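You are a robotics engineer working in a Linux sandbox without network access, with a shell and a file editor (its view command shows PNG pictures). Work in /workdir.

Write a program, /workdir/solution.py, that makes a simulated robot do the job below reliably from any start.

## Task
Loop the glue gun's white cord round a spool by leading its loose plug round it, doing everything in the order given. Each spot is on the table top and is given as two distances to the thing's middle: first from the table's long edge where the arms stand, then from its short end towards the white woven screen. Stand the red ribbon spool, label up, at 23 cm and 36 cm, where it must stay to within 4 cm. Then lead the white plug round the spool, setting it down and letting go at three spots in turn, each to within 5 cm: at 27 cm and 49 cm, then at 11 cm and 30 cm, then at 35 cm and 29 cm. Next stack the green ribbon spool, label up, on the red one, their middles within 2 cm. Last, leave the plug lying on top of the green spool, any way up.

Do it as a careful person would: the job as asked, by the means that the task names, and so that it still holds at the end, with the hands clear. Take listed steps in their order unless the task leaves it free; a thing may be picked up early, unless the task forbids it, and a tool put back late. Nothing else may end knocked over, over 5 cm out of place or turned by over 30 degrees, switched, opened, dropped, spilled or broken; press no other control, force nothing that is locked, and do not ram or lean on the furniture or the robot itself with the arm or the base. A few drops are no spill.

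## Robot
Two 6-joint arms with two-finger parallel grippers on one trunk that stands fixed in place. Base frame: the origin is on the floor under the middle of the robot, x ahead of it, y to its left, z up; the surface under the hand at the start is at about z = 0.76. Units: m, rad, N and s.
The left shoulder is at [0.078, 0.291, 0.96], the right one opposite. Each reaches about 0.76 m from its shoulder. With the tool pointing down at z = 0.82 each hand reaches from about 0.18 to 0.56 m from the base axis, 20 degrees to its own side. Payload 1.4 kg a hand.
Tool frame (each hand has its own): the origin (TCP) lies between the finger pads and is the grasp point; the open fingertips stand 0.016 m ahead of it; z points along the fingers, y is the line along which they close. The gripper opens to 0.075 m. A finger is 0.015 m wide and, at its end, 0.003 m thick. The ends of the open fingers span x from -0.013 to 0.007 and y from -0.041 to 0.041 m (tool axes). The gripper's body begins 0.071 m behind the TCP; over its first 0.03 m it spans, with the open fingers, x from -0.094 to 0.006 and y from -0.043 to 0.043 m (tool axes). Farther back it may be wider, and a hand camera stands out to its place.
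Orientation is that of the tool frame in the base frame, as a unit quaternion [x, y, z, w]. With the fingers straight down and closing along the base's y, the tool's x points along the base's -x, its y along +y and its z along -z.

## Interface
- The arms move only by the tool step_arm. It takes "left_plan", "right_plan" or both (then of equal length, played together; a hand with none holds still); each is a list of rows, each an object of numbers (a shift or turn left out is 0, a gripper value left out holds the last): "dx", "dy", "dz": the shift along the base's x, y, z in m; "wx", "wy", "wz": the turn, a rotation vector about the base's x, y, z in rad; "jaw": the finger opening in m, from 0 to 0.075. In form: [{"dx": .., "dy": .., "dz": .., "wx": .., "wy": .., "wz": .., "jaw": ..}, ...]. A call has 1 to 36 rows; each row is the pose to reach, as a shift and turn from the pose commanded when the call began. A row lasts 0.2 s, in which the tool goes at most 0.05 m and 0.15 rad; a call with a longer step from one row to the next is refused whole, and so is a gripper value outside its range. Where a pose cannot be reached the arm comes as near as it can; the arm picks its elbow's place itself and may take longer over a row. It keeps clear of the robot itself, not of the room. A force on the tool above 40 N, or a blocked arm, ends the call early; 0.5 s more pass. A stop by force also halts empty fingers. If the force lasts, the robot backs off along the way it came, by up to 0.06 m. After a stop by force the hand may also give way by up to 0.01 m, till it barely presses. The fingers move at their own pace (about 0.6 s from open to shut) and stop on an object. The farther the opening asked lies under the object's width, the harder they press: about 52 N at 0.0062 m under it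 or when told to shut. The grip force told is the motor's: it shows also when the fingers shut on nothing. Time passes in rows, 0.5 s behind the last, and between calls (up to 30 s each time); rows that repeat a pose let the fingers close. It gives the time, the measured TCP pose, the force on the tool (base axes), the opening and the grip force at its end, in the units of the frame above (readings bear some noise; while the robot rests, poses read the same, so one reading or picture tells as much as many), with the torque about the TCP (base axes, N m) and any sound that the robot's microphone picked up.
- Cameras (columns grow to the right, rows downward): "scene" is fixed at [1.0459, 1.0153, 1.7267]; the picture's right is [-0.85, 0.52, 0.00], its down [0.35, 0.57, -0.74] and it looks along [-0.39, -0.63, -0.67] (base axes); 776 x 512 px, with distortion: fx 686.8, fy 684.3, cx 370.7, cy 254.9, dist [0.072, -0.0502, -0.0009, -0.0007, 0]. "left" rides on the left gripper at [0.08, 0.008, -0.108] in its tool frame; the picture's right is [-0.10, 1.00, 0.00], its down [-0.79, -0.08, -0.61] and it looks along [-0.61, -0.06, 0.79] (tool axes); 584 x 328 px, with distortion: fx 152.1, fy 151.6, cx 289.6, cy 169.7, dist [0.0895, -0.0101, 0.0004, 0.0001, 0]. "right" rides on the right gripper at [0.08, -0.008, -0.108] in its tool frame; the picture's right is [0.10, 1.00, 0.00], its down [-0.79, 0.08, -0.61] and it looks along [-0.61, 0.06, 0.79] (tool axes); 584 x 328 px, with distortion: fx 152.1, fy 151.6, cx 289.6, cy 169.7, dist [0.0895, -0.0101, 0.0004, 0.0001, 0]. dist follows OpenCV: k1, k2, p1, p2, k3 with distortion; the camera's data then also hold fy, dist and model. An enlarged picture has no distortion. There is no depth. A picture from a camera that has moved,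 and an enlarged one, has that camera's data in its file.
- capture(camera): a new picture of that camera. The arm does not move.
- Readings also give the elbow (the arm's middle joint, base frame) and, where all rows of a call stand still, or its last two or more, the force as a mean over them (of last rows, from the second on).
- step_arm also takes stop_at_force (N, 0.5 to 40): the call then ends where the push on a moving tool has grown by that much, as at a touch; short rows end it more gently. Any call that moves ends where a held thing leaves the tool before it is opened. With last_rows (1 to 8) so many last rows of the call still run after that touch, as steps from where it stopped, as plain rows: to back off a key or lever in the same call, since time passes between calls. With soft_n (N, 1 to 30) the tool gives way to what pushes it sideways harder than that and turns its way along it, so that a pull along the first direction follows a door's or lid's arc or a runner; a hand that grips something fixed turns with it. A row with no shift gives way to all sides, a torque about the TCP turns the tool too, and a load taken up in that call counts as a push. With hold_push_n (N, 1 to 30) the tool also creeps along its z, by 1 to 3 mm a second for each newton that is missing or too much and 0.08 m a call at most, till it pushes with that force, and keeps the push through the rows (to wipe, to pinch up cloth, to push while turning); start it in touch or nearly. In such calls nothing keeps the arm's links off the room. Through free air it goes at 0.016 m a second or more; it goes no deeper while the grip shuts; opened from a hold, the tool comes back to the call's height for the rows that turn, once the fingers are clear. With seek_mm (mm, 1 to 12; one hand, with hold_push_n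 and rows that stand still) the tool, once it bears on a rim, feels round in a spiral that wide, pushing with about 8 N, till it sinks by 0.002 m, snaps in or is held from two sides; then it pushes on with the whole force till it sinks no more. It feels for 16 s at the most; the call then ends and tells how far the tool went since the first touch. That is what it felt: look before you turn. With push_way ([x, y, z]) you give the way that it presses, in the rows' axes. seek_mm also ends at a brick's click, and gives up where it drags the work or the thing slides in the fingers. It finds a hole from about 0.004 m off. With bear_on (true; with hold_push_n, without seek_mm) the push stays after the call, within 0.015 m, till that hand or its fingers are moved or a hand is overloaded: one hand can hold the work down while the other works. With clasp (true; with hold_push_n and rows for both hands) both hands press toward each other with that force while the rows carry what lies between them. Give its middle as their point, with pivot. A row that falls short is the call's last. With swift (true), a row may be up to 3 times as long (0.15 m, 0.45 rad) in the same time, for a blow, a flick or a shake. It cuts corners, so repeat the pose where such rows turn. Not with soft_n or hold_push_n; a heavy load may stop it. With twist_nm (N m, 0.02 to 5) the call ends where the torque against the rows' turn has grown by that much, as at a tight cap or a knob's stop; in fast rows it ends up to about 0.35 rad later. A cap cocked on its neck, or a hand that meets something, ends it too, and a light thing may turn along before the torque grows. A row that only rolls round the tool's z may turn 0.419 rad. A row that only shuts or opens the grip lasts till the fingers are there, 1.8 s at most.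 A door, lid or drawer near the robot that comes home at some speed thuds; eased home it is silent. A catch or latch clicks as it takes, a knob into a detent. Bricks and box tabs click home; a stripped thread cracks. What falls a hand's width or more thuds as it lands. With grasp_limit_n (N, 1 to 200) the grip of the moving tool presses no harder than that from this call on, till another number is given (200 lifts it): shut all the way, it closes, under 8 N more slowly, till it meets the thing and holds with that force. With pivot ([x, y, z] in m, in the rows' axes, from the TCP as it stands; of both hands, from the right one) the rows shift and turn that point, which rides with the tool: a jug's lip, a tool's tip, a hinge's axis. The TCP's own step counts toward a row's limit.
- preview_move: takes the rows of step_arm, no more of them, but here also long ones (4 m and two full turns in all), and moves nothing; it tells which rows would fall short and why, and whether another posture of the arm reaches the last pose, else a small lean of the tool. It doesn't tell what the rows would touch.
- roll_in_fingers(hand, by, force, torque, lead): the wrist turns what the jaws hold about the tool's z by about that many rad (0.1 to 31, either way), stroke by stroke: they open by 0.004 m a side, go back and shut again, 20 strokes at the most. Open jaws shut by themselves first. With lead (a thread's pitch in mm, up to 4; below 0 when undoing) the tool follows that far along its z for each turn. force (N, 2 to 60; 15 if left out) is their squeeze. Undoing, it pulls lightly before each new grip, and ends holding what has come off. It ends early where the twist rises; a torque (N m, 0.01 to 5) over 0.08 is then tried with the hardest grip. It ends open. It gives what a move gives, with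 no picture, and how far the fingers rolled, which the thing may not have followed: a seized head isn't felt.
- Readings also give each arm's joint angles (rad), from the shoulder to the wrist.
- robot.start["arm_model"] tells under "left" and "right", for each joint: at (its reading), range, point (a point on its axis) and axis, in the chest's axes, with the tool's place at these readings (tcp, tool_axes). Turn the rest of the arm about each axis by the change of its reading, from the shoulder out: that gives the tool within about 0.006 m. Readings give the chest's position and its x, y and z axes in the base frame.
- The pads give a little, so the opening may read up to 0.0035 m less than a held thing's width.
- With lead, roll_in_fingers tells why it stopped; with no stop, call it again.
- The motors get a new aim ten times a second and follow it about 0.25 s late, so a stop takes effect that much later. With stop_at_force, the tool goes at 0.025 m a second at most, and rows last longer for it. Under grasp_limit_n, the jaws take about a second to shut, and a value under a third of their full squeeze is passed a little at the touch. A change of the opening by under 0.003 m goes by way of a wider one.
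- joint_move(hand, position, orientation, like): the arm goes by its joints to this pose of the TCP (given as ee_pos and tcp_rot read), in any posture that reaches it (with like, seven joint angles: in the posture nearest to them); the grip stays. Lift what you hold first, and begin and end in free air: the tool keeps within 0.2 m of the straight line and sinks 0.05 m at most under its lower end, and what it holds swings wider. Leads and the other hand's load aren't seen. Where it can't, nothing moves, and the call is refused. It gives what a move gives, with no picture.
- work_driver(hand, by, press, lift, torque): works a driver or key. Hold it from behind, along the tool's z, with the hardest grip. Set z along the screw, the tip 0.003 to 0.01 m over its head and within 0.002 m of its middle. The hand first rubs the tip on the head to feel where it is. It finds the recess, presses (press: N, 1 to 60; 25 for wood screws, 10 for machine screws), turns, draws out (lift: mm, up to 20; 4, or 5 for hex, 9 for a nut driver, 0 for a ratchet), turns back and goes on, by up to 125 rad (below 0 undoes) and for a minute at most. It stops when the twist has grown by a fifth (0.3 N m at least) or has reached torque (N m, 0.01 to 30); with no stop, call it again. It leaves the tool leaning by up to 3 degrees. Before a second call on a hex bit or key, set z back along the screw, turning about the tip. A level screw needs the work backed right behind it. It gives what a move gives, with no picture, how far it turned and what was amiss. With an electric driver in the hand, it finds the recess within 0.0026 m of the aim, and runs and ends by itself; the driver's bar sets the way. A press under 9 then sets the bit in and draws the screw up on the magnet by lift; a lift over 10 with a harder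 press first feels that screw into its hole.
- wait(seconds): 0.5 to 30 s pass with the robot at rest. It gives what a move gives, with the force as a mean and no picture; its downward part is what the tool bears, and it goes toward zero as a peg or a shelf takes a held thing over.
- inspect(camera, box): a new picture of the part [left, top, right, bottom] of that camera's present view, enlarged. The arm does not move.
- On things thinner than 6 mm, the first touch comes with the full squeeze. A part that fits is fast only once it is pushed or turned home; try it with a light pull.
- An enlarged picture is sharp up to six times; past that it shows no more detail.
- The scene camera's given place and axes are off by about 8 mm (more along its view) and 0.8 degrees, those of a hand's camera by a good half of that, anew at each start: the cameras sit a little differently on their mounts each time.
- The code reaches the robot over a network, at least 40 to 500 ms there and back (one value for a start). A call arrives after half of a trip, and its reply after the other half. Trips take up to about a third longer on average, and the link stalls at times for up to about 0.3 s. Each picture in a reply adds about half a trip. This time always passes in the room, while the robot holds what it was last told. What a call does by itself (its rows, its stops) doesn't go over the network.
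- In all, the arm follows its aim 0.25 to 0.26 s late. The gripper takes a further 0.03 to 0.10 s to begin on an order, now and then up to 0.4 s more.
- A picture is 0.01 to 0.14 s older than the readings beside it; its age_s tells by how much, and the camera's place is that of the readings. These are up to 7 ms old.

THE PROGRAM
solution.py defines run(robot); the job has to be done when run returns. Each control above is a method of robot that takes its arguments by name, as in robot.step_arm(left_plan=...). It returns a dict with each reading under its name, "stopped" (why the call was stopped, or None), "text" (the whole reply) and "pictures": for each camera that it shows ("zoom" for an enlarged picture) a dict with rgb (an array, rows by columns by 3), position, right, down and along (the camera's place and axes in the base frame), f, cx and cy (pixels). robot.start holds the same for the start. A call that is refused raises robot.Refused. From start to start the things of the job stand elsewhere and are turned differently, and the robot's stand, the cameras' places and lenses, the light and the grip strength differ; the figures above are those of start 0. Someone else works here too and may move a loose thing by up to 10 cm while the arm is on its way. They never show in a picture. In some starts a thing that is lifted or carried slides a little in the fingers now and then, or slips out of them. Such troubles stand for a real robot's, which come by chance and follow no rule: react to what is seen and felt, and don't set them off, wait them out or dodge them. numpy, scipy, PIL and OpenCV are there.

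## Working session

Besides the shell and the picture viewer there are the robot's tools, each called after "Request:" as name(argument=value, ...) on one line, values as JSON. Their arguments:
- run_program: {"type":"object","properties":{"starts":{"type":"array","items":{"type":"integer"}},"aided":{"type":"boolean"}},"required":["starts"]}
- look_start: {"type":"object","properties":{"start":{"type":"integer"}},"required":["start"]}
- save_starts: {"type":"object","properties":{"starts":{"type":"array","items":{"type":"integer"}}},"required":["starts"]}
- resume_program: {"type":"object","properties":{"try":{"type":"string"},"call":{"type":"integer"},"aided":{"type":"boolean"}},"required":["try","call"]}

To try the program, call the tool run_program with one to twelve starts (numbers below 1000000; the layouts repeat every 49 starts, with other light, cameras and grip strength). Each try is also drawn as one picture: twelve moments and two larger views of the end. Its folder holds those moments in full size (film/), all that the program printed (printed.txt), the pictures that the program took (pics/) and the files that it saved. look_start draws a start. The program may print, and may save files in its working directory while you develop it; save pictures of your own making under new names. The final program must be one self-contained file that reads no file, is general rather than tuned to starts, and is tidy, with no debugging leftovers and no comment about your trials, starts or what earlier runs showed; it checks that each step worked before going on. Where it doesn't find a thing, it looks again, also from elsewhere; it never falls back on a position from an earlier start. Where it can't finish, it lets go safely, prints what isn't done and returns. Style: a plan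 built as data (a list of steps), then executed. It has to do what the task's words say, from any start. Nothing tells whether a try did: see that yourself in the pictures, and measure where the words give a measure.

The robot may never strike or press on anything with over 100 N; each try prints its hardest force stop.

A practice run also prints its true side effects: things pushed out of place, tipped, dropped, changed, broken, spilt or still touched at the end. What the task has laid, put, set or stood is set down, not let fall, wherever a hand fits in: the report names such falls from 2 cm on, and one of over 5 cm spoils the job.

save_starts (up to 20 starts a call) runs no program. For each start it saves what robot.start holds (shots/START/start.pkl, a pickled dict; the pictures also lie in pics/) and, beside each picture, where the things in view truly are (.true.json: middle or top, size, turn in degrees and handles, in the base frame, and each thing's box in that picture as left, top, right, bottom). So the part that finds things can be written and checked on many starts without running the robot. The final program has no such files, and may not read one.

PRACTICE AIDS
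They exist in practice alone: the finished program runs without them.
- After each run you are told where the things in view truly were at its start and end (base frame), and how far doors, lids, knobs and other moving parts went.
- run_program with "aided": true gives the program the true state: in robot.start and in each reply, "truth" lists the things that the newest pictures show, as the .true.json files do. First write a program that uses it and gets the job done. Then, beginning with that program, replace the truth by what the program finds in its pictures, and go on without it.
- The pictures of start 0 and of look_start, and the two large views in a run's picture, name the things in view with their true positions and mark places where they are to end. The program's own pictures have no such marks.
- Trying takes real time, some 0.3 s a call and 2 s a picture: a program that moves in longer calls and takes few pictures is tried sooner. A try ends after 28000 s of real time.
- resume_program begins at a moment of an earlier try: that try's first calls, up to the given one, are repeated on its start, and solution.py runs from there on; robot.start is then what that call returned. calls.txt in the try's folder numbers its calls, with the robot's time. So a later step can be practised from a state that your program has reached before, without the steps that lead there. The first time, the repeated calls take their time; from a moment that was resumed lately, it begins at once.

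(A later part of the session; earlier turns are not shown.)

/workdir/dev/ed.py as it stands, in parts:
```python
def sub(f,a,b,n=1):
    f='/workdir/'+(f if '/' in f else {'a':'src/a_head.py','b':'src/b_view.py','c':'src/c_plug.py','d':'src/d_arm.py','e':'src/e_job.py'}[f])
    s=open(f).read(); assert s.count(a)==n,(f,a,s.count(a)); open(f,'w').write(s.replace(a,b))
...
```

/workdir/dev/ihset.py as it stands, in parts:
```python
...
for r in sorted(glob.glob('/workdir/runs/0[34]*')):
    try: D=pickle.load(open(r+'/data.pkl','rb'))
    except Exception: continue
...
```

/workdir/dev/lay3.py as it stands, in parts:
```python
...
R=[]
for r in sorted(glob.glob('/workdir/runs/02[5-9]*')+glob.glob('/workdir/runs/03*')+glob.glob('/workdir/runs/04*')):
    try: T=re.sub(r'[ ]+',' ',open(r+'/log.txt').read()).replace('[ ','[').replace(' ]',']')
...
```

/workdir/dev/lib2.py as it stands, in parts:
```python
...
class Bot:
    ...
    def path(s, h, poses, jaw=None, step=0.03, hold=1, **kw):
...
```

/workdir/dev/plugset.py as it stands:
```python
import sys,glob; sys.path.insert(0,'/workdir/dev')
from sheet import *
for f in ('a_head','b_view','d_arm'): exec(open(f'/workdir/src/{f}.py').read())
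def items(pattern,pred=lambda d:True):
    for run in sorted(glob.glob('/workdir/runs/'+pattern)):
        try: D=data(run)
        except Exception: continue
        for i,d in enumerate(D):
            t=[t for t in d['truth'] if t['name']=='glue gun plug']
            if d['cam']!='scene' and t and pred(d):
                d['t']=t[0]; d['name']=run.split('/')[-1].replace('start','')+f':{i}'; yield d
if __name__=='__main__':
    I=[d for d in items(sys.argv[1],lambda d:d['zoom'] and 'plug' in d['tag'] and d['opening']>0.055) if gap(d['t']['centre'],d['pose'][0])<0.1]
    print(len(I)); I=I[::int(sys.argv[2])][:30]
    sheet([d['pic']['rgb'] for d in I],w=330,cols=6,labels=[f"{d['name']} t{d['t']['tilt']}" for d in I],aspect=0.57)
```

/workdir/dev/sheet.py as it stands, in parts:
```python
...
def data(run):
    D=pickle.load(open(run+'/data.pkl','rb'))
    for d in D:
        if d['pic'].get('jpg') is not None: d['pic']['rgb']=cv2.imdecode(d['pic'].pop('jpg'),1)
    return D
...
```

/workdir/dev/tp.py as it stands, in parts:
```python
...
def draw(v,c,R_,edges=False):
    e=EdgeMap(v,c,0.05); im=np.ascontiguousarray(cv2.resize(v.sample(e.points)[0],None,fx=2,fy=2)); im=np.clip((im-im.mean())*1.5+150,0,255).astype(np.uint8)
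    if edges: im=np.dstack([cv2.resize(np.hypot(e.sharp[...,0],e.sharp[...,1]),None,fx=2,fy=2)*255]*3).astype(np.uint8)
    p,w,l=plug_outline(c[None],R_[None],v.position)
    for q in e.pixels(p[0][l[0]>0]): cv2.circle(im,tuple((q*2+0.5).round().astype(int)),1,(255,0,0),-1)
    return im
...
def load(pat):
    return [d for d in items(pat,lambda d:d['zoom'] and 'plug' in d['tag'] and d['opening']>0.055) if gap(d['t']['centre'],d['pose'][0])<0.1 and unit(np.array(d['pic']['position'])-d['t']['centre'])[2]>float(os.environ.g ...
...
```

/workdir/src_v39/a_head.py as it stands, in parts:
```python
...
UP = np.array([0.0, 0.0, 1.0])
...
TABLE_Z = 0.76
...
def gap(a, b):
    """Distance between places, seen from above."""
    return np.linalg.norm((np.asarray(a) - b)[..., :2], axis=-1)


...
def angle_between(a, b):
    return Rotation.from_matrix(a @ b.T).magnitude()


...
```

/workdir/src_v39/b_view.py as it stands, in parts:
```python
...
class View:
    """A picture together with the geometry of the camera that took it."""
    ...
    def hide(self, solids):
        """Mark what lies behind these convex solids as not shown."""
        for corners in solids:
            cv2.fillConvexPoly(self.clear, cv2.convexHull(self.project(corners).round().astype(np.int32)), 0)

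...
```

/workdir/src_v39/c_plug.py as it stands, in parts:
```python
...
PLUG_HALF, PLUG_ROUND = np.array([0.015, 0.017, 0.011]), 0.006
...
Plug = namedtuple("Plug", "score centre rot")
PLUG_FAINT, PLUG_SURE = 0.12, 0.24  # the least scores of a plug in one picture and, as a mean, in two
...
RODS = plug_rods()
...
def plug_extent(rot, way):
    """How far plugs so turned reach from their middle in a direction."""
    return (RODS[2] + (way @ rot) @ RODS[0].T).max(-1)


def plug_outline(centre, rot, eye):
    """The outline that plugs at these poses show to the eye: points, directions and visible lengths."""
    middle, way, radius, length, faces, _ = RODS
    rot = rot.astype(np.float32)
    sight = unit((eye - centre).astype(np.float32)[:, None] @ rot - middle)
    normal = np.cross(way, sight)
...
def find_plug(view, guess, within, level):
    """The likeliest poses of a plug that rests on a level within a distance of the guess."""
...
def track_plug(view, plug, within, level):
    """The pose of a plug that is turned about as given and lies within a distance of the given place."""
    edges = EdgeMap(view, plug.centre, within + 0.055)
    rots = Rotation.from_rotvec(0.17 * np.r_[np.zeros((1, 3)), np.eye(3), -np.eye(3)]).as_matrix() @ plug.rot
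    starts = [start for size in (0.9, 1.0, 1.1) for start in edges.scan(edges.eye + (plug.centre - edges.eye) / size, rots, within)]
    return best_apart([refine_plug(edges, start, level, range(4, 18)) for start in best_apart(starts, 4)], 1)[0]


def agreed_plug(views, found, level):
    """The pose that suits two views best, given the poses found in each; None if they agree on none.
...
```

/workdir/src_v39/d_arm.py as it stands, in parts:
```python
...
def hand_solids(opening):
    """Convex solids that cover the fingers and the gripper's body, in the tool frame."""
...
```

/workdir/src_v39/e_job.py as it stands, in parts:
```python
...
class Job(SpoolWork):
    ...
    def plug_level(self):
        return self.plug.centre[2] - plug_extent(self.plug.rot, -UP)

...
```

View /workdir/dev/a.png

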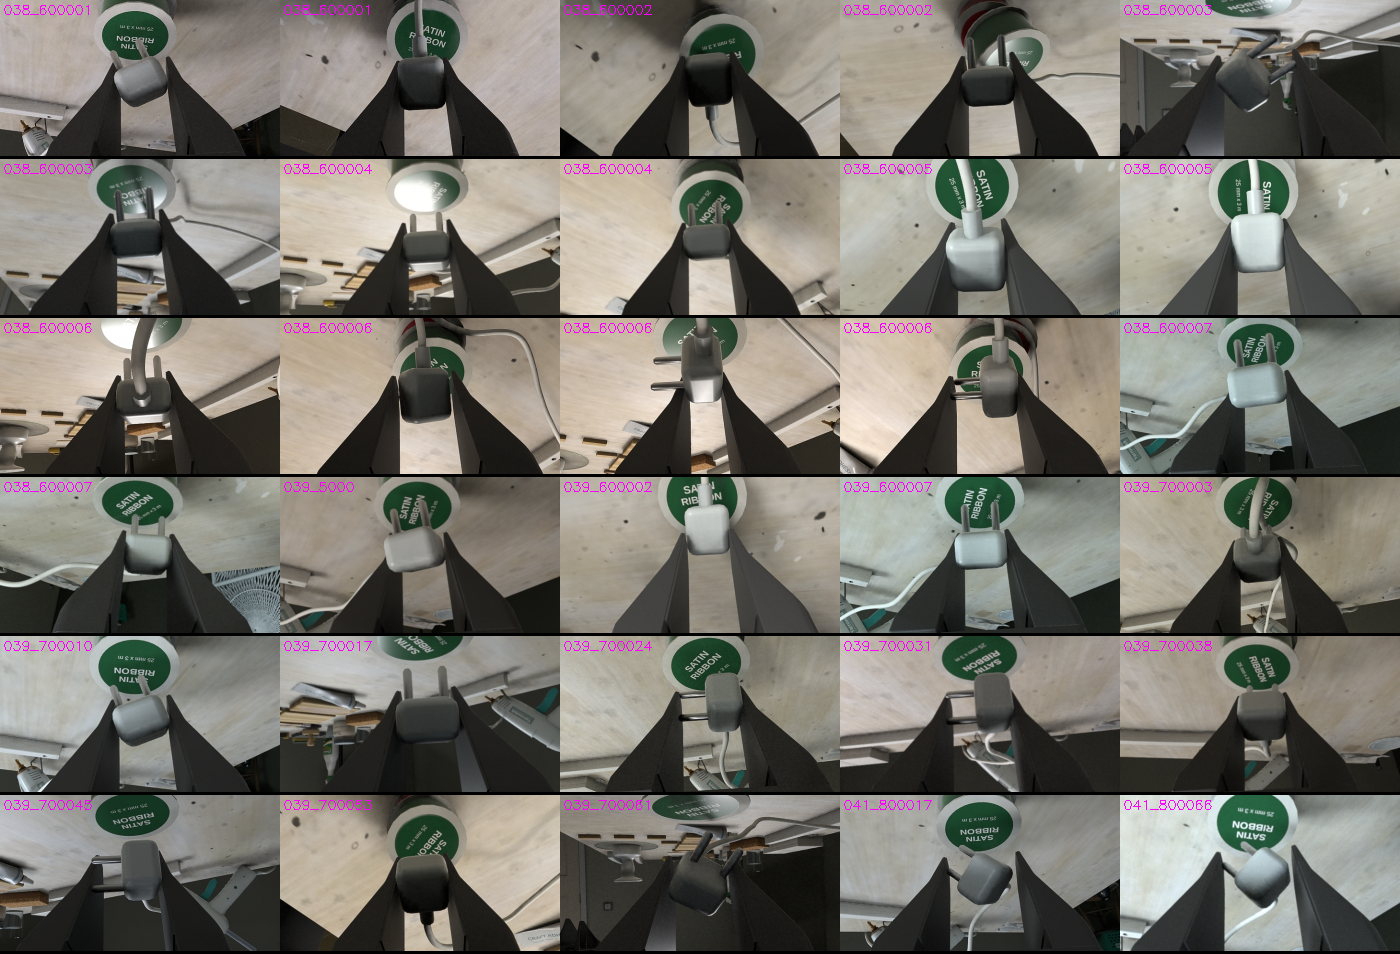

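```bash
cd /workdir; cat dev/tp.py | head -40; cat > dev/ih2.py <<'E'
from tp import *
import pickle
np.set_printoptions(precision=1,suppress=True,sign=' ',floatmode='fixed')
S=pickle.load(open('ihset.pkl','rb'))
out=[]
for a,d in zip(S,S[1:]):
    if not(a['tag']=='inhand grip' and d['tag']=='inhand over' and a['run']==d['run']): continue
    pic=dict(d['pic']); pic['rgb']=cv2.imdecode(pic['jpg'],1)
    v=View(pic,d['shift']); pos,rot=d['pose']; pos=pos-d['bias']; v.hide(pos+hand_solids(d['opening'])@rot.T)
    p0,r0=a['pose']; p0=p0-a['bias']; b=Plug(*a['belief'])
    bel=Plug(0,pos+rot@r0.T@(b.centre-p0),rot@r0.T@b.rot)
    t=[t for t in d['truth'] if 'plug' in t['name']]; g=[t for t in d['truth'] if 'spool' in t['name']]
    if not t or not g: continue
    g=max(g,key=lambda t:t['centre'][2]); true=np.array(t[0]['centre'])-g['centre']-0.017*UP
    lev=bel.centre[2]-plug_extent(bel.rot,-UP)
    p=track_plug(v,bel,0.015,lev)
    top=d['spools']['green']
    out.append(dict(run=d['run'],true=true,top=top,bel=tuple(bel),fit=tuple(p),pos=pos,rot=rot,eye=v.position,op=d['opening'],yaw=t[0]['yaw'],tilt=t[0]['tilt'],im=draw(v,p.centre,p.rot).astype(np.uint8)))
    print(d['run'],'s%.2f'%p.score,'ang%3.0f'%np.degrees(angle_between(p.rot,bel.rot)),'bel',(bel.centre-top-true)*100,'fit',(p.centre-top-true)*100,'tool',(p.centre-pos)@rot*100,flush=True)
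pickle.dump(out,open('ih2.pkl','wb'))
E
cd dev; time python3 ih2.py
```

```text
import os; os.environ['OMP_NUM_THREADS']='1'
from plugset import *
import time
_s=open('/workdir/src/c_plug.py').read()
for _r in os.environ.get('SUB','').split(';'):
    if _r: _a,_b=_r.split('=>'); assert _a in _s,_a; _s=_s.replace(_a,_b)
exec(_s); cv2.setNumThreads(1)
def view_of(d):
    v=View(d['pic']); pos,rot=d['pose']; v.hide(pos+hand_solids(d['opening'])@rot.T); return v
def draw(v,c,R_,edges=False):
    e=EdgeMap(v,c,0.05); im=np.ascontiguousarray(cv2.resize(v.sample(e.points)[0],None,fx=2,fy=2)); im=np.clip((im-im.mean())*1.5+150,0,255).astype(np.uint8)
    if edges: im=np.dstack([cv2.resize(np.hypot(e.sharp[...,0],e.sharp[...,1]),None,fx=2,fy=2)*255]*3).astype(np.uint8)
    p,w,l=plug_outline(c[None],R_[None],v.position)
    for q in e.pixels(p[0][l[0]>0]): cv2.circle(im,tuple((q*2+0.5).round().astype(int)),1,(255,0,0),-1)
    return im
def one(d,within=0.04):
    v=view_of(d); t=d['t']; C=np.array(t['centre']); lev=TABLE_Z+(0 if C[2]<0.80 else 0.068 if C[2]>0.83 else 0.034)
    t0=time.time(); s,c,R_=find_plug(v,C+[0.01,-0.01,0.005],within,lev)
    e=(s,gap(c,C)*1000,(c[2]-C[2])*1000,np.degrees(min(wrap(heading(R_[:,1])-np.radians(t['yaw']+90)),wrap(heading(R_[:,0])-np.radians(t['yaw'])),key=abs)),np.degrees(np.arccos(R_[2,2]))-t['tilt'],time.time()-t0)
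    return e,c,R_
def load(pat):
    return [d for d in items(pat,lambda d:d['zoom'] and 'plug' in d['tag'] and d['opening']>0.055) if gap(d['t']['centre'],d['pose'][0])<0.1 and unit(np.array(d['pic']['position'])-d['t']['centre'])[2]>float(os.environ.get('STEEP',0))]
if __name__=='__main__':
    I=load(sys.argv[1])[::int(sys.argv[2])]; r=[one(d) for d in I]; E=np.array([x[0] for x in r])
    bad=(E[:,1]>25)|(abs(E[:,3])>20)|(abs(E[:,4])>25); print(len(I),'bad',bad.sum(),'median',np.median(abs(E),0).round(2),'score pct',np.percentile(E[~bad,0],[0,10,50]).round(2),'bad scores',E[bad,0].round(2))
    k=list(np.nonzero(bad)[0][:16]); k+=list(np.nonzero(~bad)[0])[:24-len(k)]
    sheet([draw(view_of(I[i]),*r[i][1:],edges=len(sys.argv)>3) for i in k],w=240,cols=8,aspect=1,labels=[I[i]['name']+' %.2f %.0f %.0f'%(E[i,0],E[i,3],E[i,4]) for i in k])
032_297 s0.05 ang  5 bel [ 0.9 -0.4  0.3] fit [ 0.2 -0.2  0.5] tool [-0.4 -0.0 -0.7]
032_300 s0.34 ang 22 bel [ 0.5  0.7 -0.4] fit [ 0.4  0.9 -0.1] tool [-0.6  0.9  0.2]
032_302 s0.04 ang 27 bel [ 0.5  0.4  0.2] fit [ 1.8  1.4 -1.4] tool [-1.7  0.1  1.9]
032_314 s0.10 ang  3 bel [ 0.4  0.1  1.1] fit [ 0.1  0.2  1.3] tool [-0.1 -0.1 -0.1]
032_323 s0.15 ang 15 bel [-0.7  0.0  1.6] fit [-0.1 -0.3  1.3] tool [-0.3 -0.1  0.7]
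032_325 s0.27 ang  7 bel [ 0.7  0.3  0.9] fit [ 2.4 -0.6 -0.3] tool [-1.2 -0.3  2.0]
032_328 s0.40 ang 14 bel [ 0.1 -0.2  1.1] fit [ 0.0 -0.5  0.7] tool [-0.1 -0.2  0.3]
032_330 s-0.51 ang  6 bel [ 1.3  0.8 -0.6] fit [ 1.5  1.3  0.9] tool [-1.7 -0.1 -0.0]
032_330 s-0.13 ang 21 bel [ 0.4 -0.4  0.6] fit [ 1.3  3.5  0.6] tool [-3.3 -0.3  2.9]
032_330 s0.18 ang 14 bel [ 0.3 -1.1 -0.6] fit [ 0.6 -1.0 -1.5] tool [-0.7 -0.2  0.5]
032_330 s-0.10 ang 18 bel [ 0.6 -1.7 -0.2] fit [ 0.5 -2.1  0.3] tool [-0.9 -0.0 -0.4]
032_330 s0.14 ang 20 bel [ 0.5  0.2  0.5] fit [-0.1 -0.2  1.3] tool [ 0.3  0.3 -1.1]
032_332 s-0.13 ang 12 bel [ 0.1  0.6  0.8] fit [ 1.5  0.4  0.4] tool [-1.7 -0.0  0.9]
032_334 s-0.11 ang 31 bel [ 0.5  0.9  0.7] fit [ 0.5  1.5  0.6] tool [-1.0  0.2  0.2]
032_336 s0.14 ang  6 bel [ 0.0  0.0  0.6] fit [ 0.2 -0.1  0.3] tool [ 0.1 -0.2  0.2]
032_338 s0.06 ang 17 bel [-0.0  0.2  1.1] fit [-0.0  0.4  1.2] tool [-0.4 -0.0 -0.1]
033_1025 s0.01 ang 20 bel [ 0.5  0.7  0.6] fit [ 1.1  1.0  0.2] tool [-1.1 -0.0  0.4]
033_1027 s0.01 ang 44 bel [-0.9 -2.1  0.7] fit [-1.1 -0.9 -0.3] tool [ 1.9 -0.2 -0.0]
033_23456 s0.15 ang 12 bel [ 0.1 -0.9  0.8] fit [-0.2 -0.5  0.2] tool [-0.9  0.1  0.2]
033_34567 s0.04 ang 16 bel [-0.2  0.0  0.7] fit [-0.5 -0.2  1.1] tool [ 0.1 -0.2 -0.3]
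033_45678 s0.17 ang 15 bel [-0.1  1.8  1.7] fit [ 0.5  0.6  0.5] tool [-1.3 -0.3  2.0]
033_5000 s0.29 ang  5 bel [ 0.8  2.0  0.6] fit [ 0.4  0.9  0.8] tool [ 0.8 -0.2 -0.4]
033_5000 s0.03 ang 17 bel [-0.0 -0.3  1.5] fit [-0.2 -0.9  2.5] tool [ 0.6 -0.0 -1.2]
033_67890 s0.14 ang 16 bel [-1.0 -0.7  0.9] fit [-0.1 -0.3  0.9] tool [-1.6 -0.0  0.5]
033_7777 s-0.11 ang 24 bel [-0.2  0.5  2.5] fit [-1.5  0.5  1.1] tool [ 1.1 -0.3  0.2]
033_78901 s0.15 ang  6 bel [ 0.2 -0.0  0.8] fit [-0.3 -0.1  0.0] tool [-0.4 -0.3  0.7]
033_89012 s-0.06 ang  7 bel [ 0.3 -0.0  0.6] fit [ 0.4  0.2  0.5] tool [-0.4 -0.2 -0.0]
033_997 s0.37 ang  9 bel [ 0.6  1.0 -0.1] fit [ 0.1  1.2  0.1] tool [-0.0  0.9  0.4]
034_1025 s0.05 ang 20 bel [ 0.3  0.9  0.8] fit [ 0.4  0.6  0.8] tool [-0.3 -0.1 -0.1]
034_1027 s-0.01 ang 34 bel [-0.7 -2.4  0.2] fit [-1.2 -1.4 -0.1] tool [ 1.2 -0.5 -0.5]
034_1027 s0.07 ang  6 bel [-0.7 -0.2  2.0] fit [-0.6 -1.3  0.9] tool [-1.2 -0.2  0.9]
034_12345 s0.03 ang  8 bel [ 0.3 -0.1  0.9] fit [-0.1 -0.2  0.9] tool [-0.2  0.3  0.2]
034_297 s-0.07 ang 19 bel [ 0.5 -0.3  0.3] fit [-0.4 -0.0  0.5] tool [-0.4 -0.2 -0.8]
034_300 s0.27 ang 18 bel [ 0.4  1.0 -0.4] fit [ 0.6  0.8 -0.2] tool [-1.0  0.9  0.5]
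034_34567 s0.07 ang 14 bel [ 0.3  0.2  0.8] fit [ 0.5  0.2  0.7] tool [-0.8 -0.2  0.1]
034_45678 s0.21 ang 13 bel [ 0.3  1.0  0.1] fit [ 1.5  0.9 -0.8] tool [-1.2  0.9  1.9]
034_72 s0.08 ang 14 bel [-0.3 -0.0  1.1] fit [ 0.0 -0.2  1.0] tool [-0.3 -0.1  0.3]
034_7777 s0.27 ang 16 bel [ 0.1 -0.2  0.5] fit [ 2.7 -1.3 -0.7] tool [-2.3 -0.5  2.3]
034_78901 s0.03 ang 16 bel [ 0.3 -0.4  0.5] fit [-0.1 -0.3  0.4] tool [-0.2 -0.3 -0.0]
035_110254 s0.06 ang 15 bel [ 0.4 -0.3  0.2] fit [-0.7 -0.0  0.8] tool [-0.4 -0.2 -1.1]
035_122512 s0.10 ang 13 bel [ 1.0  0.5  0.9] fit [ 1.7  0.7  0.4] tool [-1.0 -0.2  0.2]
035_122512 s0.02 ang  5 bel [ 0.2 -0.1  0.6] fit [ 0.1  1.6  0.2] tool [-1.6  0.1  1.2]
035_147014 s-0.14 ang 23 bel [ 1.3 -1.0  0.4] fit [ 1.0 -1.9  0.4] tool [-1.2 -0.5  0.4]
035_245030 s0.22 ang 16 bel [ 0.5  0.5  1.0] fit [ 0.4  0.6  1.0] tool [-0.5  0.1 -0.1]
035_294037 s-0.11 ang 35 bel [-0.4 -1.0 -0.5] fit [ 0.7 -2.3 -0.7] tool [-1.9 -1.3  1.6]
035_343039 s-0.18 ang 14 bel [ 0.6  0.0  0.9] fit [-0.2 -0.3  0.1] tool [-0.9 -0.3  0.5]
035_392041 s0.31 ang 14 bel [ 0.4  1.5  1.2] fit [ 0.5  0.8  0.7] tool [ 0.3 -0.1  0.6]
035_441043 s-0.13 ang 33 bel [-0.1  0.9  0.5] fit [ 0.0  1.1 -0.3] tool [-0.9  0.5  0.8]
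035_490048 s0.03 ang 11 bel [ 0.0 -0.1  0.7] fit [ 0.3 -0.6  0.6] tool [-0.8  0.0  0.5]
035_539047 s0.11 ang  9 bel [-0.8 -1.0  0.8] fit [-0.4 -1.3  0.9] tool [-0.2 -0.1  0.5]
038_102900 s0.02 ang  6 bel [-0.0  0.2  0.4] fit [-0.2 -0.0  0.6] tool [-0.2 -0.3 -0.3]
038_102900 s0.25 ang 14 bel [-0.2  0.3  0.7] fit [ 0.0  0.4 -0.2] tool [-0.4 -0.2  1.1]
038_122512 s0.18 ang 12 bel [ 0.4  0.6  0.8] fit [ 0.1  0.3  0.5] tool [-0.8 -0.3  0.8]
038_122512 s0.22 ang 32 bel [ 0.4  0.2 -0.1] fit [ 0.3  0.3 -0.1] tool [-0.4 -0.2  0.3]
038_147014 s0.04 ang  2 bel [ 0.4 -0.5  0.4] fit [ 0.1 -0.5  0.7] tool [-0.4 -0.0 -0.4]
038_147014 s0.19 ang 10 bel [ 0.0 -0.6  0.9] fit [ 0.2 -0.9  0.2] tool [-0.1 -0.1  1.1]
038_196018 s-0.07 ang  7 bel [ 0.2  0.4  0.6] fit [ 0.2  0.7  0.5] tool [-0.7 -0.2 -0.0]
038_196018 s0.30 ang 19 bel [-1.5  2.9  0.5] fit [-2.5  2.3  1.1] tool [ 0.8  0.0 -0.3]
038_196018 s0.08 ang 13 bel [ 0.7 -0.9  1.3] fit [-0.3  0.4  1.1] tool [-1.1 -0.4  0.0]
038_294037 s0.07 ang  2 bel [ 0.4 -0.1  0.0] fit [ 0.0 -0.1  0.5] tool [-0.3  0.0 -0.8]
038_294037 s-0.07 ang 13 bel [-0.6 -0.1  1.1] fit [ 0.6 -0.5 -1.0] tool [-1.4 -0.2  2.5]
038_600001 s0.05 ang 15 bel [ 0.4  1.0  0.7] fit [ 0.6  0.6  0.6] tool [-0.4 -0.2 -0.0]
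038_600001 s0.11 ang 28 bel [ 0.4  0.4  0.7] fit [-0.6 -0.2 -1.3] tool [-1.4 -0.2  1.8]
038_600002 s0.16 ang 20 bel [ 0.8  0.5  2.3] fit [-0.1  0.2  0.7] tool [-1.2 -0.3  1.2]
038_600002 s0.05 ang 24 bel [ 2.2 -1.6  0.9] fit [ 2.5 -3.1  0.1] tool [-1.9  0.1  1.0]
038_600003 s0.19 ang 10 bel [-0.8 -0.9  0.4] fit [-0.9 -2.0  0.4] tool [-1.0 -0.8  0.8]
038_600003 s-0.00 ang 15 bel [-0.4 -0.6  1.0] fit [-0.5 -0.6  1.0] tool [-0.4 -0.1 -0.1]
038_600004 s0.05 ang 12 bel [ 0.1  0.2  0.5] fit [ 1.0 -1.9  0.4] tool [-2.3  0.0  1.0]
038_600004 s0.24 ang  3 bel [ 0.2  0.3  0.7] fit [ 1.1 -1.1 -1.0] tool [-1.7 -0.2  2.0]
038_600005 s0.09 ang  4 bel [-0.2 -0.3  0.3] fit [-0.2 -0.4  0.7] tool [-0.5 -0.3 -0.8]
038_600005 s0.28 ang  4 bel [-0.2 -0.0  0.4] fit [-0.1  0.1 -0.1] tool [-0.4 -0.2  0.5]
038_600006 s-0.07 ang  3 bel [ 0.2 -0.4  0.4] fit [-0.2 -0.5  0.7] tool [-0.5 -0.4 -0.3]
038_600006 s0.22 ang 31 bel [ 1.7  0.4  1.1] fit [ 1.8 -0.4  0.0] tool [-0.9 -0.1  1.2]
038_600006 s0.07 ang 14 bel [ 1.6  0.3 -0.0] fit [ 0.6 -0.1 -0.4] tool [ 1.0 -0.1  1.1]
038_600006 s-0.01 ang 11 bel [ 2.2  1.4  0.0] fit [ 3.6  1.1 -1.4] tool [-1.4  1.0  2.4]
038_600007 s0.27 ang 11 bel [ 1.4  1.9  0.5] fit [ 2.2  1.3 -0.3] tool [-0.1 -0.7  0.8]
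038_600007 s0.05 ang  6 bel [-0.3 -0.4  1.7] fit [ 0.5  1.4  0.7] tool [-1.5  0.2  1.6]
039_5000 s0.32 ang  8 bel [ 0.8  1.7  0.5] fit [ 0.8  0.9  0.6] tool [ 0.6 -0.3 -0.4]
039_600002 s0.07 ang 17 bel [ 0.0 -0.2  3.5] fit [ 0.1 -0.4  0.6] tool [-0.1 -0.0  2.9]
039_600007 s0.24 ang  6 bel [ 0.7  0.8  0.9] fit [ 0.6  0.6  0.8] tool [ 0.1 -0.0 -0.0]
039_700003 s-0.04 ang 11 bel [-0.1  0.5  0.9] fit [ 0.5  0.3  0.9] tool [-0.6 -0.1  0.4]
039_700010 s-0.01 ang  6 bel [ 0.2  0.5  0.7] fit [ 0.7  0.6  0.5] tool [-0.7  0.0  0.5]
039_700017 s0.03 ang 15 bel [ 0.5 -0.3  0.4] fit [-0.2  0.1  0.6] tool [-0.0  0.0 -0.8]
039_700024 s0.30 ang 20 bel [ 0.0  1.0  0.2] fit [ 0.2  1.2  0.1] tool [-0.3  1.0  0.9]
039_700031 s0.42 ang 27 bel [ 0.5  1.5  0.3] fit [ 0.6  1.2 -0.0] tool [-0.0  0.9  0.9]
039_700038 s0.06 ang 10 bel [ 0.0 -0.1  0.9] fit [ 0.8 -0.3  0.4] tool [-0.7 -0.2  0.7]
039_700045 s0.17 ang 16 bel [ 1.8  1.2 -0.3] fit [ 1.1  1.2 -0.1] tool [ 0.1  1.0  0.2]
039_700053 s-0.12 ang  8 bel [ 0.4 -0.1  0.7] fit [-0.1 -0.0  0.5] tool [-0.3 -0.3 -0.5]
039_700061 s0.03 ang 16 bel [-0.8 -1.2  0.6] fit [-0.6 -1.6  0.8] tool [-0.7 -0.2  0.2]
041_800017 s0.25 ang  7 bel [-0.0  1.6  0.3] fit [ 0.2  1.4  0.2] tool [-0.7  0.3  0.2]
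041_800066 s0.14 ang  4 bel [-0.5  1.1  0.4] fit [-0.2  1.2  0.1] tool [-1.2  0.4  0.6]
real	0m41.483s
user	0m40.526s
sys	0m0.835s
```

```bash
cd /workdir; cat > dev/hang.py <<'E'
from tp import *
import json,glob
from PIL import Image
np.set_printoptions(precision=1,suppress=True)
def pose_text(rot):
    a=Rotation.from_matrix(rot).as_euler('ZXY',degrees=True); return f'{(a[0]+90+180)%360-180:.0f}/{a[1]:.0f}/{a[2]:.0f}'
def saved(run,k):
    f=glob.glob(f'/workdir/runs/{run}/pics/{k:03d}_*.png')[0]; p=json.load(open(f[:-3]+'json')); p['rgb']=np.array(Image.open(f).convert('RGB')); return View(p)
def logged(D,i):
    d=D[i]; v=View(d['pic'],d.get('shift',0.0)); return v
def pair(name,first,second,guess,within,levels,O):
    found=[(l,find_plug(first,guess,within,l)) for l in levels]
    for l,ps in found:
        p=ps[0]; a=agreed_plug([first,second],[ps,find_plug(second,p.centre,0.03,l)],l) if p.score>PLUG_FAINT else None
        print(name,'level %.3f'%l,'first %.2f'%p.score,(p.centre-O)*100,pose_text(p.rot),'| agreed',*(['%.2f'%a.score,(a.centre-O)*100,pose_text(a.rot)] if a else ['none']),flush=True)
def note(*a): pass
O=np.array([0.43,0.09,0.76]); R='040_start800017'
pair('040 464',saved(R,464),saved(R,467),O+[0.02,0.02,0.09],0.05,[0.76,0.828],O)
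pair('040 499',saved(R,499),saved(R,502),O+[0.03,0.03,0.09],0.05,[0.76,0.828],O)
pair('040 637',saved(R,637),saved(R,640),O+[0.02,0.01,0.025],0.05,[0.76],O)
pair('040 630',saved(R,630),saved(R,633),O+[0.02,0.01,0.025],0.05,[0.76],O)
D=data('/workdir/runs/041_start800066')
for i in (86,91,93,105,107,109): pair('041 %d'%i,logged(D,i),logged(D,i+1),O+[0.02,0.025,0.09],0.05,[0.76,0.828],O)
E
cd dev; python3 hang.py; grep -n "plug_extent" ../src/*.py
```

```text
040 464 level 0.760 first 0.16 [6.5 0.6 6.3] 15/-10/-77 | agreed none
040 464 level 0.828 first 0.20 [5.7 1.  7.7] -72/-24/-4 | agreed none
040 499 level 0.760 first -0.02 [ 8.  -4.8  4.4] -84/-58/74 | agreed none
040 499 level 0.828 first 0.25 [ 6.  -0.   7.6] -48/-3/-162 | agreed none
../src/c_plug.py:52:def plug_extent(rot, way):
../src/c_plug.py:158:        lifted = centres[:, 2] - level - plug_extent(rots, -UP)
../src/c_plug.py:226:    resting, seen = level + plug_extent(rot, -UP), np.array([crossing[:, 2].mean(), centres[:, 2].mean()])
../src/c_plug.py:228:    note("     heights", *np.round((np.array([crossing[:, 2].mean(), *centres[:, 2]]) - level - plug_extent(rot, -UP)) * 1000), "miss", np.linalg.norm(crossing[0] - crossing[1]), scores)
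../src/e_job.py:358:        return self.plug.centre[2] - plug_extent(self.plug.rot, -UP)
../src/e_job.py:408:        middle = centre + side * (plug_extent(rot, side) - plug_extent(rot, -side)) / 2
../src/e_job.py:409:        return middle + UP * np.clip(0.028 - plug_extent(rot, -UP), 0.0, 0.012), sideTraceback (most recent call last):
  File "/workdir/dev/hang.py", line 20, in <module>
    pair('040 637',saved(R,637),saved(R,640),O+[0.02,0.01,0.025],0.05,[0.76],O)
    ~~~~^^^^^^^^^^^^^^^^^^^^^^^^^^^^^^^^^^^^^^^^^^^^^^^^^^^^^^^^^^^^^^^^^^^^^^^
  File "/workdir/dev/hang.py", line 14, in pair
    p=ps[0]; a=agreed_plug([first,second],[ps,find_plug(second,p.centre,0.03,l)],l) if p.score>PLUG_FAINT else None
               ~~~~~~~~~~~^^^^^^^^^^^^^^^^^^^^^^^^^^^^^^^^^^^^^^^^^^^^^^^^^^^^^^^^^
  File "<string>", line 228, in agreed_plug
NameError: name 'note' is not defined. Did you mean: 'None'?
```

```bash
cd /workdir/dev; sed -i 's/^def note(\*a): pass/import tp; tp.note=lambda *a: print("      ",*a) if os.environ.get("V") else None/' hang.py; V=1 python3 hang.py
```

```text
040 464 level 0.760 first 0.16 [6.5 0.6 6.3] 15/-10/-77 | agreed none
040 464 level 0.828 first 0.20 [5.7 1.  7.7] -72/-24/-4 | agreed none
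040 499 level 0.760 first -0.02 [ 8.  -4.8  4.4] -84/-58/74 | agreed none
040 499 level 0.828 first 0.25 [ 6.  -0.   7.6] -48/-3/-162 | agreed none
            heights -24.0 -6.0 -6.0 miss 0.0017109772090383292 [0.3 0.4]
040 637 level 0.760 first 0.22 [3.4 0.1 0.6] -76/-5/180 | agreed 0.26 [ 2.8 -0.1  1.4] -78/-12/177
            heights -22.0 -10.0 -5.0 miss 0.0029631913340552 [0.2 0.4]
040 630 level 0.760 first 0.24 [ 3.5 -0.2  0.3] -77/-4/-180 | agreed 0.27 [ 2.9 -0.1  1.3] -77/-10/178
            heights -17.0 -4.0 -1.0 miss 0.009678996802216877 [0.4 0.5]
041 86 level 0.760 first 0.28 [4.8 1.5 3.1] -89/-67/-161 | agreed 0.44 [3.7 2.2 4.2] -117/-83/169
            heights -84.0 -58.0 -69.0 miss 0.010666003186914375 [0.3 0.3]
041 86 level 0.828 first 0.31 [3.1 4.4 8.3] -5/-82/-82 | agreed none
            heights -13.0 2.0 -3.0 miss 0.009927177292687968 [0.4 0.5]
041 91 level 0.760 first 0.40 [4.1 2.4 4.3] -85/-87/-162 | agreed 0.43 [3.7 2.1 4.1] -117/-82/170
041 91 level 0.828 first 0.07 [ 2.9  5.2 10.5] 169/-52/80 | agreed none
            heights 28.0 -1.0 -1.0 miss 0.005877625764367354 [0.3 0.5]
041 93 level 0.760 first 0.30 [3.8 2.3 4.1] -46/-85/-124 | agreed 0.25 [3.4 2.8 4.1] -113/-81/174
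041 93 level 0.828 first 0.02 [ 2.6  5.2 10. ] 170/-50/78 | agreed none
            heights -27.0 6.0 6.0 miss 0.013470677948649068 [0.2 0.2]
041 105 level 0.760 first 0.13 [ 8.5 -1.2  0. ] -7/2/-94 | agreed 0.13 [5.8 1.1 4.2] -86/-86/-166
041 105 level 0.828 first 0.26 [4.4 3.8 8.9] 15/-86/-66 | agreed none
041 107 level 0.760 first -0.00 [0.6 1.1 3.1] -60/5/29 | agreed none
041 107 level 0.828 first 0.15 [4.  4.7 9.3] 163/3/72 | agreed none
            heights 33.0 -3.0 7.0 miss 0.006353355787194338 [0.4 0.3]
041 109 level 0.760 first 0.39 [4.1 1.4 4.4] -51/-68/-139 | agreed 0.16 [4.7 1.8 4.1] -102/-75/176
041 109 level 0.828 first 0.25 [4.2 1.6 5. ] -46/-73/-132 | agreed none
```

```bash
cd /workdir/dev; cat > top2.py <<'E'
"""on-top pairs: replay locate_plug on logged first/second pictures"""
from tp import *
import tp,glob,re
tp.note=lambda *a:None
np.set_printoptions(precision=1,suppress=True)
def pose_text(rot):
    a=Rotation.from_matrix(rot).as_euler('ZXY',degrees=True); return f'{(a[0]+90+180)%360-180:.0f}/{a[1]:.0f}/{a[2]:.0f}'
import pickle
if not os.path.exists('top2.pkl'):
    P=[]
    for r in sorted(glob.glob('/workdir/runs/03[4-9]*')+glob.glob('/workdir/runs/04*')):
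        if not os.path.exists(r+'/data.pkl'): continue
        D=pickle.load(open(r+'/data.pkl','rb')); i=0; n=0
        while i<len(D)-1:
            a,b=D[i:i+2]; i+=1
            if not(a['tag'].endswith('locate_plug/look') and b['tag'].endswith('locate_plug/look') and 'shift' in a and 'shift' in b): continue
            t=[t for t in a['truth'] if 'plug' in t['name']]
            if not t or t[0]['centre'][2]<0.82: continue
            i+=1; n+=1
            if n<=(2 if '800066' not in r else 6): P.append((r.split('/')[-1].replace('start','')+':%d'%(i-2),a,b,t[0]))
    pickle.dump(P,open('top2.pkl','wb'))
P=pickle.load(open('top2.pkl','rb'))
def view(d):
    p=dict(d['pic']); p['rgb']=cv2.imdecode(p['jpg'],1); v=View(p,d['shift']); pos,rot=d['pose']
    return v
def one(x):
    name,a,b,t=x; first,second=view(a),view(b); C=np.array(t['centre']); guess=C+[-0.008,0.003,0.005]
    found=[(l,find_plug(first,guess,0.04,l)) for l in (0.76,0.828)]
    found=[(l,ps) for l,ps in found if ps[0].score>PLUG_FAINT]
    ag=[agreed_plug([first,second],[ps,find_plug(second,ps[0].centre,0.03,l)],l) for l,ps in found]
    ag=sorted([p for p in ag if p and not(gap(p.centre,C)<0.025 and p.centre[2]<0.808)],key=lambda p:-p.score)
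    if not ag: return name,None
    p=ag[0]; return name,(p.score,(p.centre-0.0095*p.rot[:,2]-C)*100,np.degrees(np.arccos(p.rot[2,2]))-t['tilt'],pose_text(p.rot))
if __name__=='__main__':
    from multiprocessing import Pool
    R=Pool(2).map(one,P); pickle.dump(R,open(sys.argv[1],'wb'))
    ok=[r for n,r in R if r and abs(r[1][2])<2.5 and abs(r[2])<25]
    print(len(R),'none',sum(r is None for n,r in R),'ok',len(ok),'mean',np.mean([r[1] for r in ok],0),'sd',np.std([r[1] for r in ok],0))
    for n,r in R:
        if not(r and abs(r[1][2])<2.5 and abs(r[2])<25) or '800066' in n: print(n,*(['%.2f'%r[0],r[1],'%.0f'%r[2],r[3]] if r else ['none']))
E
grep -n "tag" ../runs/041_start800066/log.txt | head -2; python3 - <<'E'
import pickle
D=pickle.load(open('/workdir/runs/041_start800066/data.pkl','rb')); print([d['tag'] for d in D[84:90]])
E
time python3 top2.py top_old.pkl
```

```text
['see_spool/look', 'stack_offset/look', 'locate_plug/look', 'locate_plug/look', 'see_spool/look', 'plug_stays/look']
Still running in the background as job /tmp/bash_jobs.1000/f5bdcd4c3037 (pid 15372).
```

```bash
cd /workdir/dev; top -b -n1 | head -12; ls -la top2.pkl; python3 -c "
import pickle; print(len(pickle.load(open('top2.pkl','rb'))))"; cat /tmp/bash_jobs.1000/f5bdcd4c3037/std*
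```

```text
top - 09:23:44 up 16:41,  0 users,  load average: 1.62, 1.74, 1.26
Tasks: 85 total, 2 running, 83 sleep, 0 d-sleep, 0 stopped, 0 zombie
%Cpu(s): 51.2 us,  2.4 sy,  0.0 ni, 41.5 id,  0.0 wa,  0.0 hi,  0.0 si,  4.9 st 
MiB Mem :   3984.7 total,   3110.3 free,    683.8 used,    447.0 buff/cache     
MiB Swap:      0.0 total,      0.0 free,      0.0 used.   3300.9 avail Mem 

  PID USER      PR  NI    VIRT    RES    SHR S  %CPU  %MEM     TIME+ COMMAND
15381 agent     20   0  502708 206464  22440 R  98.5   5.1   9:30.99 python3.13
    1 root      10 -10   68232  15348  10036 S   0.0   0.4   5:02.87 process_a+
    2 root      20   0       0      0      0 S   0.0   0.0   0:00.03 kthreadd
    3 root      20   0       0      0      0 S   0.0   0.0   0:00.00 pool_work+
    4 root       0 -20       0      0      0 I   0.0   0.0   0:00.00 kworker/R+
-rw-r--r-- 1 agent agent 30933929 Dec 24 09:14 top2.pkl
64
['see_spool/look', 'stack_offset/look', 'locate_plug/look', 'locate_plug/look', 'see_spool/look', 'plug_stays/look']
```

```bash
cd /workdir/dev; cat > /tmp/e1.py <<'E'
import sys; sys.path.insert(0,'/workdir/dev')
from ed import *
sub('c','''    return (RODS[2] + (way @ rot) @ RODS[0].T).max(-1)
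''','''    return (RODS[2] + (way @ rot) @ RODS[0].T).max(-1)


def plug_height(rot, level):
    """How far above a level the middle of plugs so turned rests. On a spool, the sleeve may hang over the rim."""
    bearing = (RODS[0][:, 1] < PLUG_HALF[1]) | (level < TABLE_Z + 0.02)
    return (RODS[2] - rot[..., 2, :] @ RODS[0].T)[..., bearing].max(-1)
''')
sub('c','lifted = centres[:, 2] - level - plug_extent(rots, -UP)','lifted = centres[:, 2] - level - plug_height(rots, level)')
sub('c','resting, seen = level + plug_extent(rot, -UP),','resting, seen = level + plug_height(rot, level),')
sub('c','- level - plug_extent(rot, -UP)) * 1000)','- resting) * 1000)')
sub('e','return self.plug.centre[2] - plug_extent(self.plug.rot, -UP)','return self.plug.centre[2] - plug_height(self.plug.rot, self.plug.centre[2] - 0.03)')
sub('e','np.clip(0.028 - plug_extent(rot, -UP), 0.0, 0.012), side','np.clip(self.plug_level() + 0.028 - centre[2], 0.0, 0.012), side')
E
python3 /tmp/e1.py; sleep 45; cat /tmp/bash_jobs.1000/f5bdcd4c3037/std*; sed -n '/def plug_on_top/,$p' ../src/e_job.py
```

```text
real	10m1.530s
user	18m40.053s
sys	0m10.509s
['see_spool/look', 'stack_offset/look', 'locate_plug/look', 'locate_plug/look', 'see_spool/look', 'plug_stays/look']
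64 none 8 ok 56 mean [0.1 0.2 0.2] sd [0.4 0.5 0.4]
035_294037:83 none
035_294037:85 none
041_800066:93 none
041_800066:109 none
041_800066:117 none
041_800066:119 none
041_800066:121 none
041_800066:123 none
    def plug_on_top(self, within):
        top = self.spools["green"]
        return gap(self.plug.centre, top) < within and self.plug.centre[2] > top[2] - 0.012

    def plug_stays(self, hand, within):
        """True if the plug is seen well on the green spool or, where it can't be made out, hides much of its label."""
        found = self.locate_plug(hand, self.plug.centre, 0.04)
        top = self.see_spool(hand, "green")
        if top is None:
            top = self.study_spool(hand, "green")
        note("  on top?", self.plug.centre - top, self.plug_level(), found, label_hidden(hand.look(top, 0.06), "green", top))
        return self.plug_on_top(within) if found else label_hidden(hand.look(top, 0.06), "green", top) > 0.25

    def lay_plug(self, spot, aside, rest):
        """Lay the plug on the stack, after drawing slack into the cord, until it is seen to stay there."""
        for attempt in range(8):
            if self.plug_seen_by is None:
                self.search_plug()
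            top = self.spools["green"]
            pull = unit((self.plug_start - top) * FLAT)
            turn = np.clip(wrap(self.easy_heading - heading(self.plug.rot[:, 1])), -0.8, 0.8) if attempt == 0 else 0.0
            # Let go, the plug yields to the cord's pull and, if it stands upright on its pins, tips towards its sleeve.
            tipping = (self.plug.rot[2, 2] > 0.7) * np.interp(self.plug.rot[2, 1], (-0.45, -0.1), (-0.5, 1.0))
            sway = pull + tipping * unit(turn_z(turn) @ self.plug.rot[:, 1] * FLAT)
            route = np.array([(self.plug.centre - top) * FLAT + 0.07 * UP, 0.1 * UP - 0.08 * pull, 0.01 * UP - 0.007 * sway, -0.007 * sway])
            carry = self.choose_carry(top + route, [0.0, turn, turn, turn])
            on_top = self.plug_on_top(0.06)
            if on_top or self.hover_over(carry.hand, "green", carry.rots[-1]):
                self.carry_plug(carry, self.spools["green"] + route, on_top)
            self.study_spool(carry.hand, "green")
            offset = self.stack_offset(carry.hand)
            if offset is None or gap(offset, 0.0) > 0.017 or gap(self.spools["red"], self.spot(*spot)) > 0.036:
                self.search_plug()
                if gap(self.plug.centre, [self.spot(*spot), *self.spools.values()]).min() < 0.085:
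                    self.lead_plug(rest, [(*rest, 0.1, 0), (*rest, 0.0, 0)])
                self.stack_spools(spot, aside)
            elif self.plug_stays(carry.hand, min(0.026 + 0.002 * attempt, 0.032)):
                return
        raise Unfinished("the plug would not stay on the green spool")


# Spots: from the table's long edge and from its short end. Routes add the plug's height and its turn in degrees.
# The springy cord would push the light spool off its spot, so the routes round it lift the cord clear of it.
RED_SPOT, HANDOVER_SPOT, ASIDE_SPOT = (0.23, 0.36), (0.16, 0.4), (0.24, 0.08)
PLUG_SPOTS = [(0.27, 0.49), (0.11, 0.30), (0.35, 0.29)]
PLAN = [
    ("check how the hand cameras sit", Job.check_cameras, {}),
    ("measure the table", Job.measure_table, {}),
    ("find the spools and the plug", Job.find_things, {}),
    ("stand the green spool between the hands", Job.stand_spool, dict(colour="green", spot=HANDOVER_SPOT, tolerance=0.04)),
    ("match the hands' measures", Job.match_hands, dict(colour="green")),
    ("stand the green spool out of the cord's way", Job.stand_spool, dict(colour="green", spot=ASIDE_SPOT, tolerance=0.04)),
    ("stand the red spool at its spot", Job.stand_spool, dict(colour="red", spot=RED_SPOT, tolerance=0.012)),
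    ("lead the plug to the first spot", Job.lead_plug, dict(spot=PLUG_SPOTS[0], route=[
        (0.31, 0.5, 0.01, 0), (0.2, 0.51, 0.01, -5), (0.26, 0.495, 0.0, -15)])),
    ("lead the plug to the second spot", Job.lead_plug, dict(spot=PLUG_SPOTS[1], route=[
        (0.13, 0.45, 0.16, -10), (0.06, 0.28, 0.14, -25), (0.105, 0.295, 0.11, -25), (0.107, 0.3, 0.0, -25)])),
    ("lead the plug to the third spot", Job.lead_plug, dict(spot=PLUG_SPOTS[2], route=[
        (0.11, 0.28, 0.18, 0), (0.23, 0.21, 0.16, -5), (0.365, 0.27, 0.1, -10), (0.353, 0.287, 0.0, -10)])),
    ("stack the green spool on the red one", Job.stack_spools, dict(spot=RED_SPOT, aside=ASIDE_SPOT)),
    ("lay the plug on the green spool", Job.lay_plug, dict(spot=RED_SPOT, aside=ASIDE_SPOT, rest=PLUG_SPOTS[2])),
]


def run(robot):
    job = Job(robot)
    for done, (name, step, details) in enumerate(PLAN):
        try:
            miss = step(job, **details)
        except (Unfinished, robot.Refused) as trouble:
            print(f"Stopped: {trouble}. Not done: {'; '.join(left for left, _, _ in PLAN[done:])}.")
            break
        print(f"Done: {name}." if miss is None else f"Done: {name}, seen {100 * miss:.1f} cm off.")
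    job.clear_hands()
```

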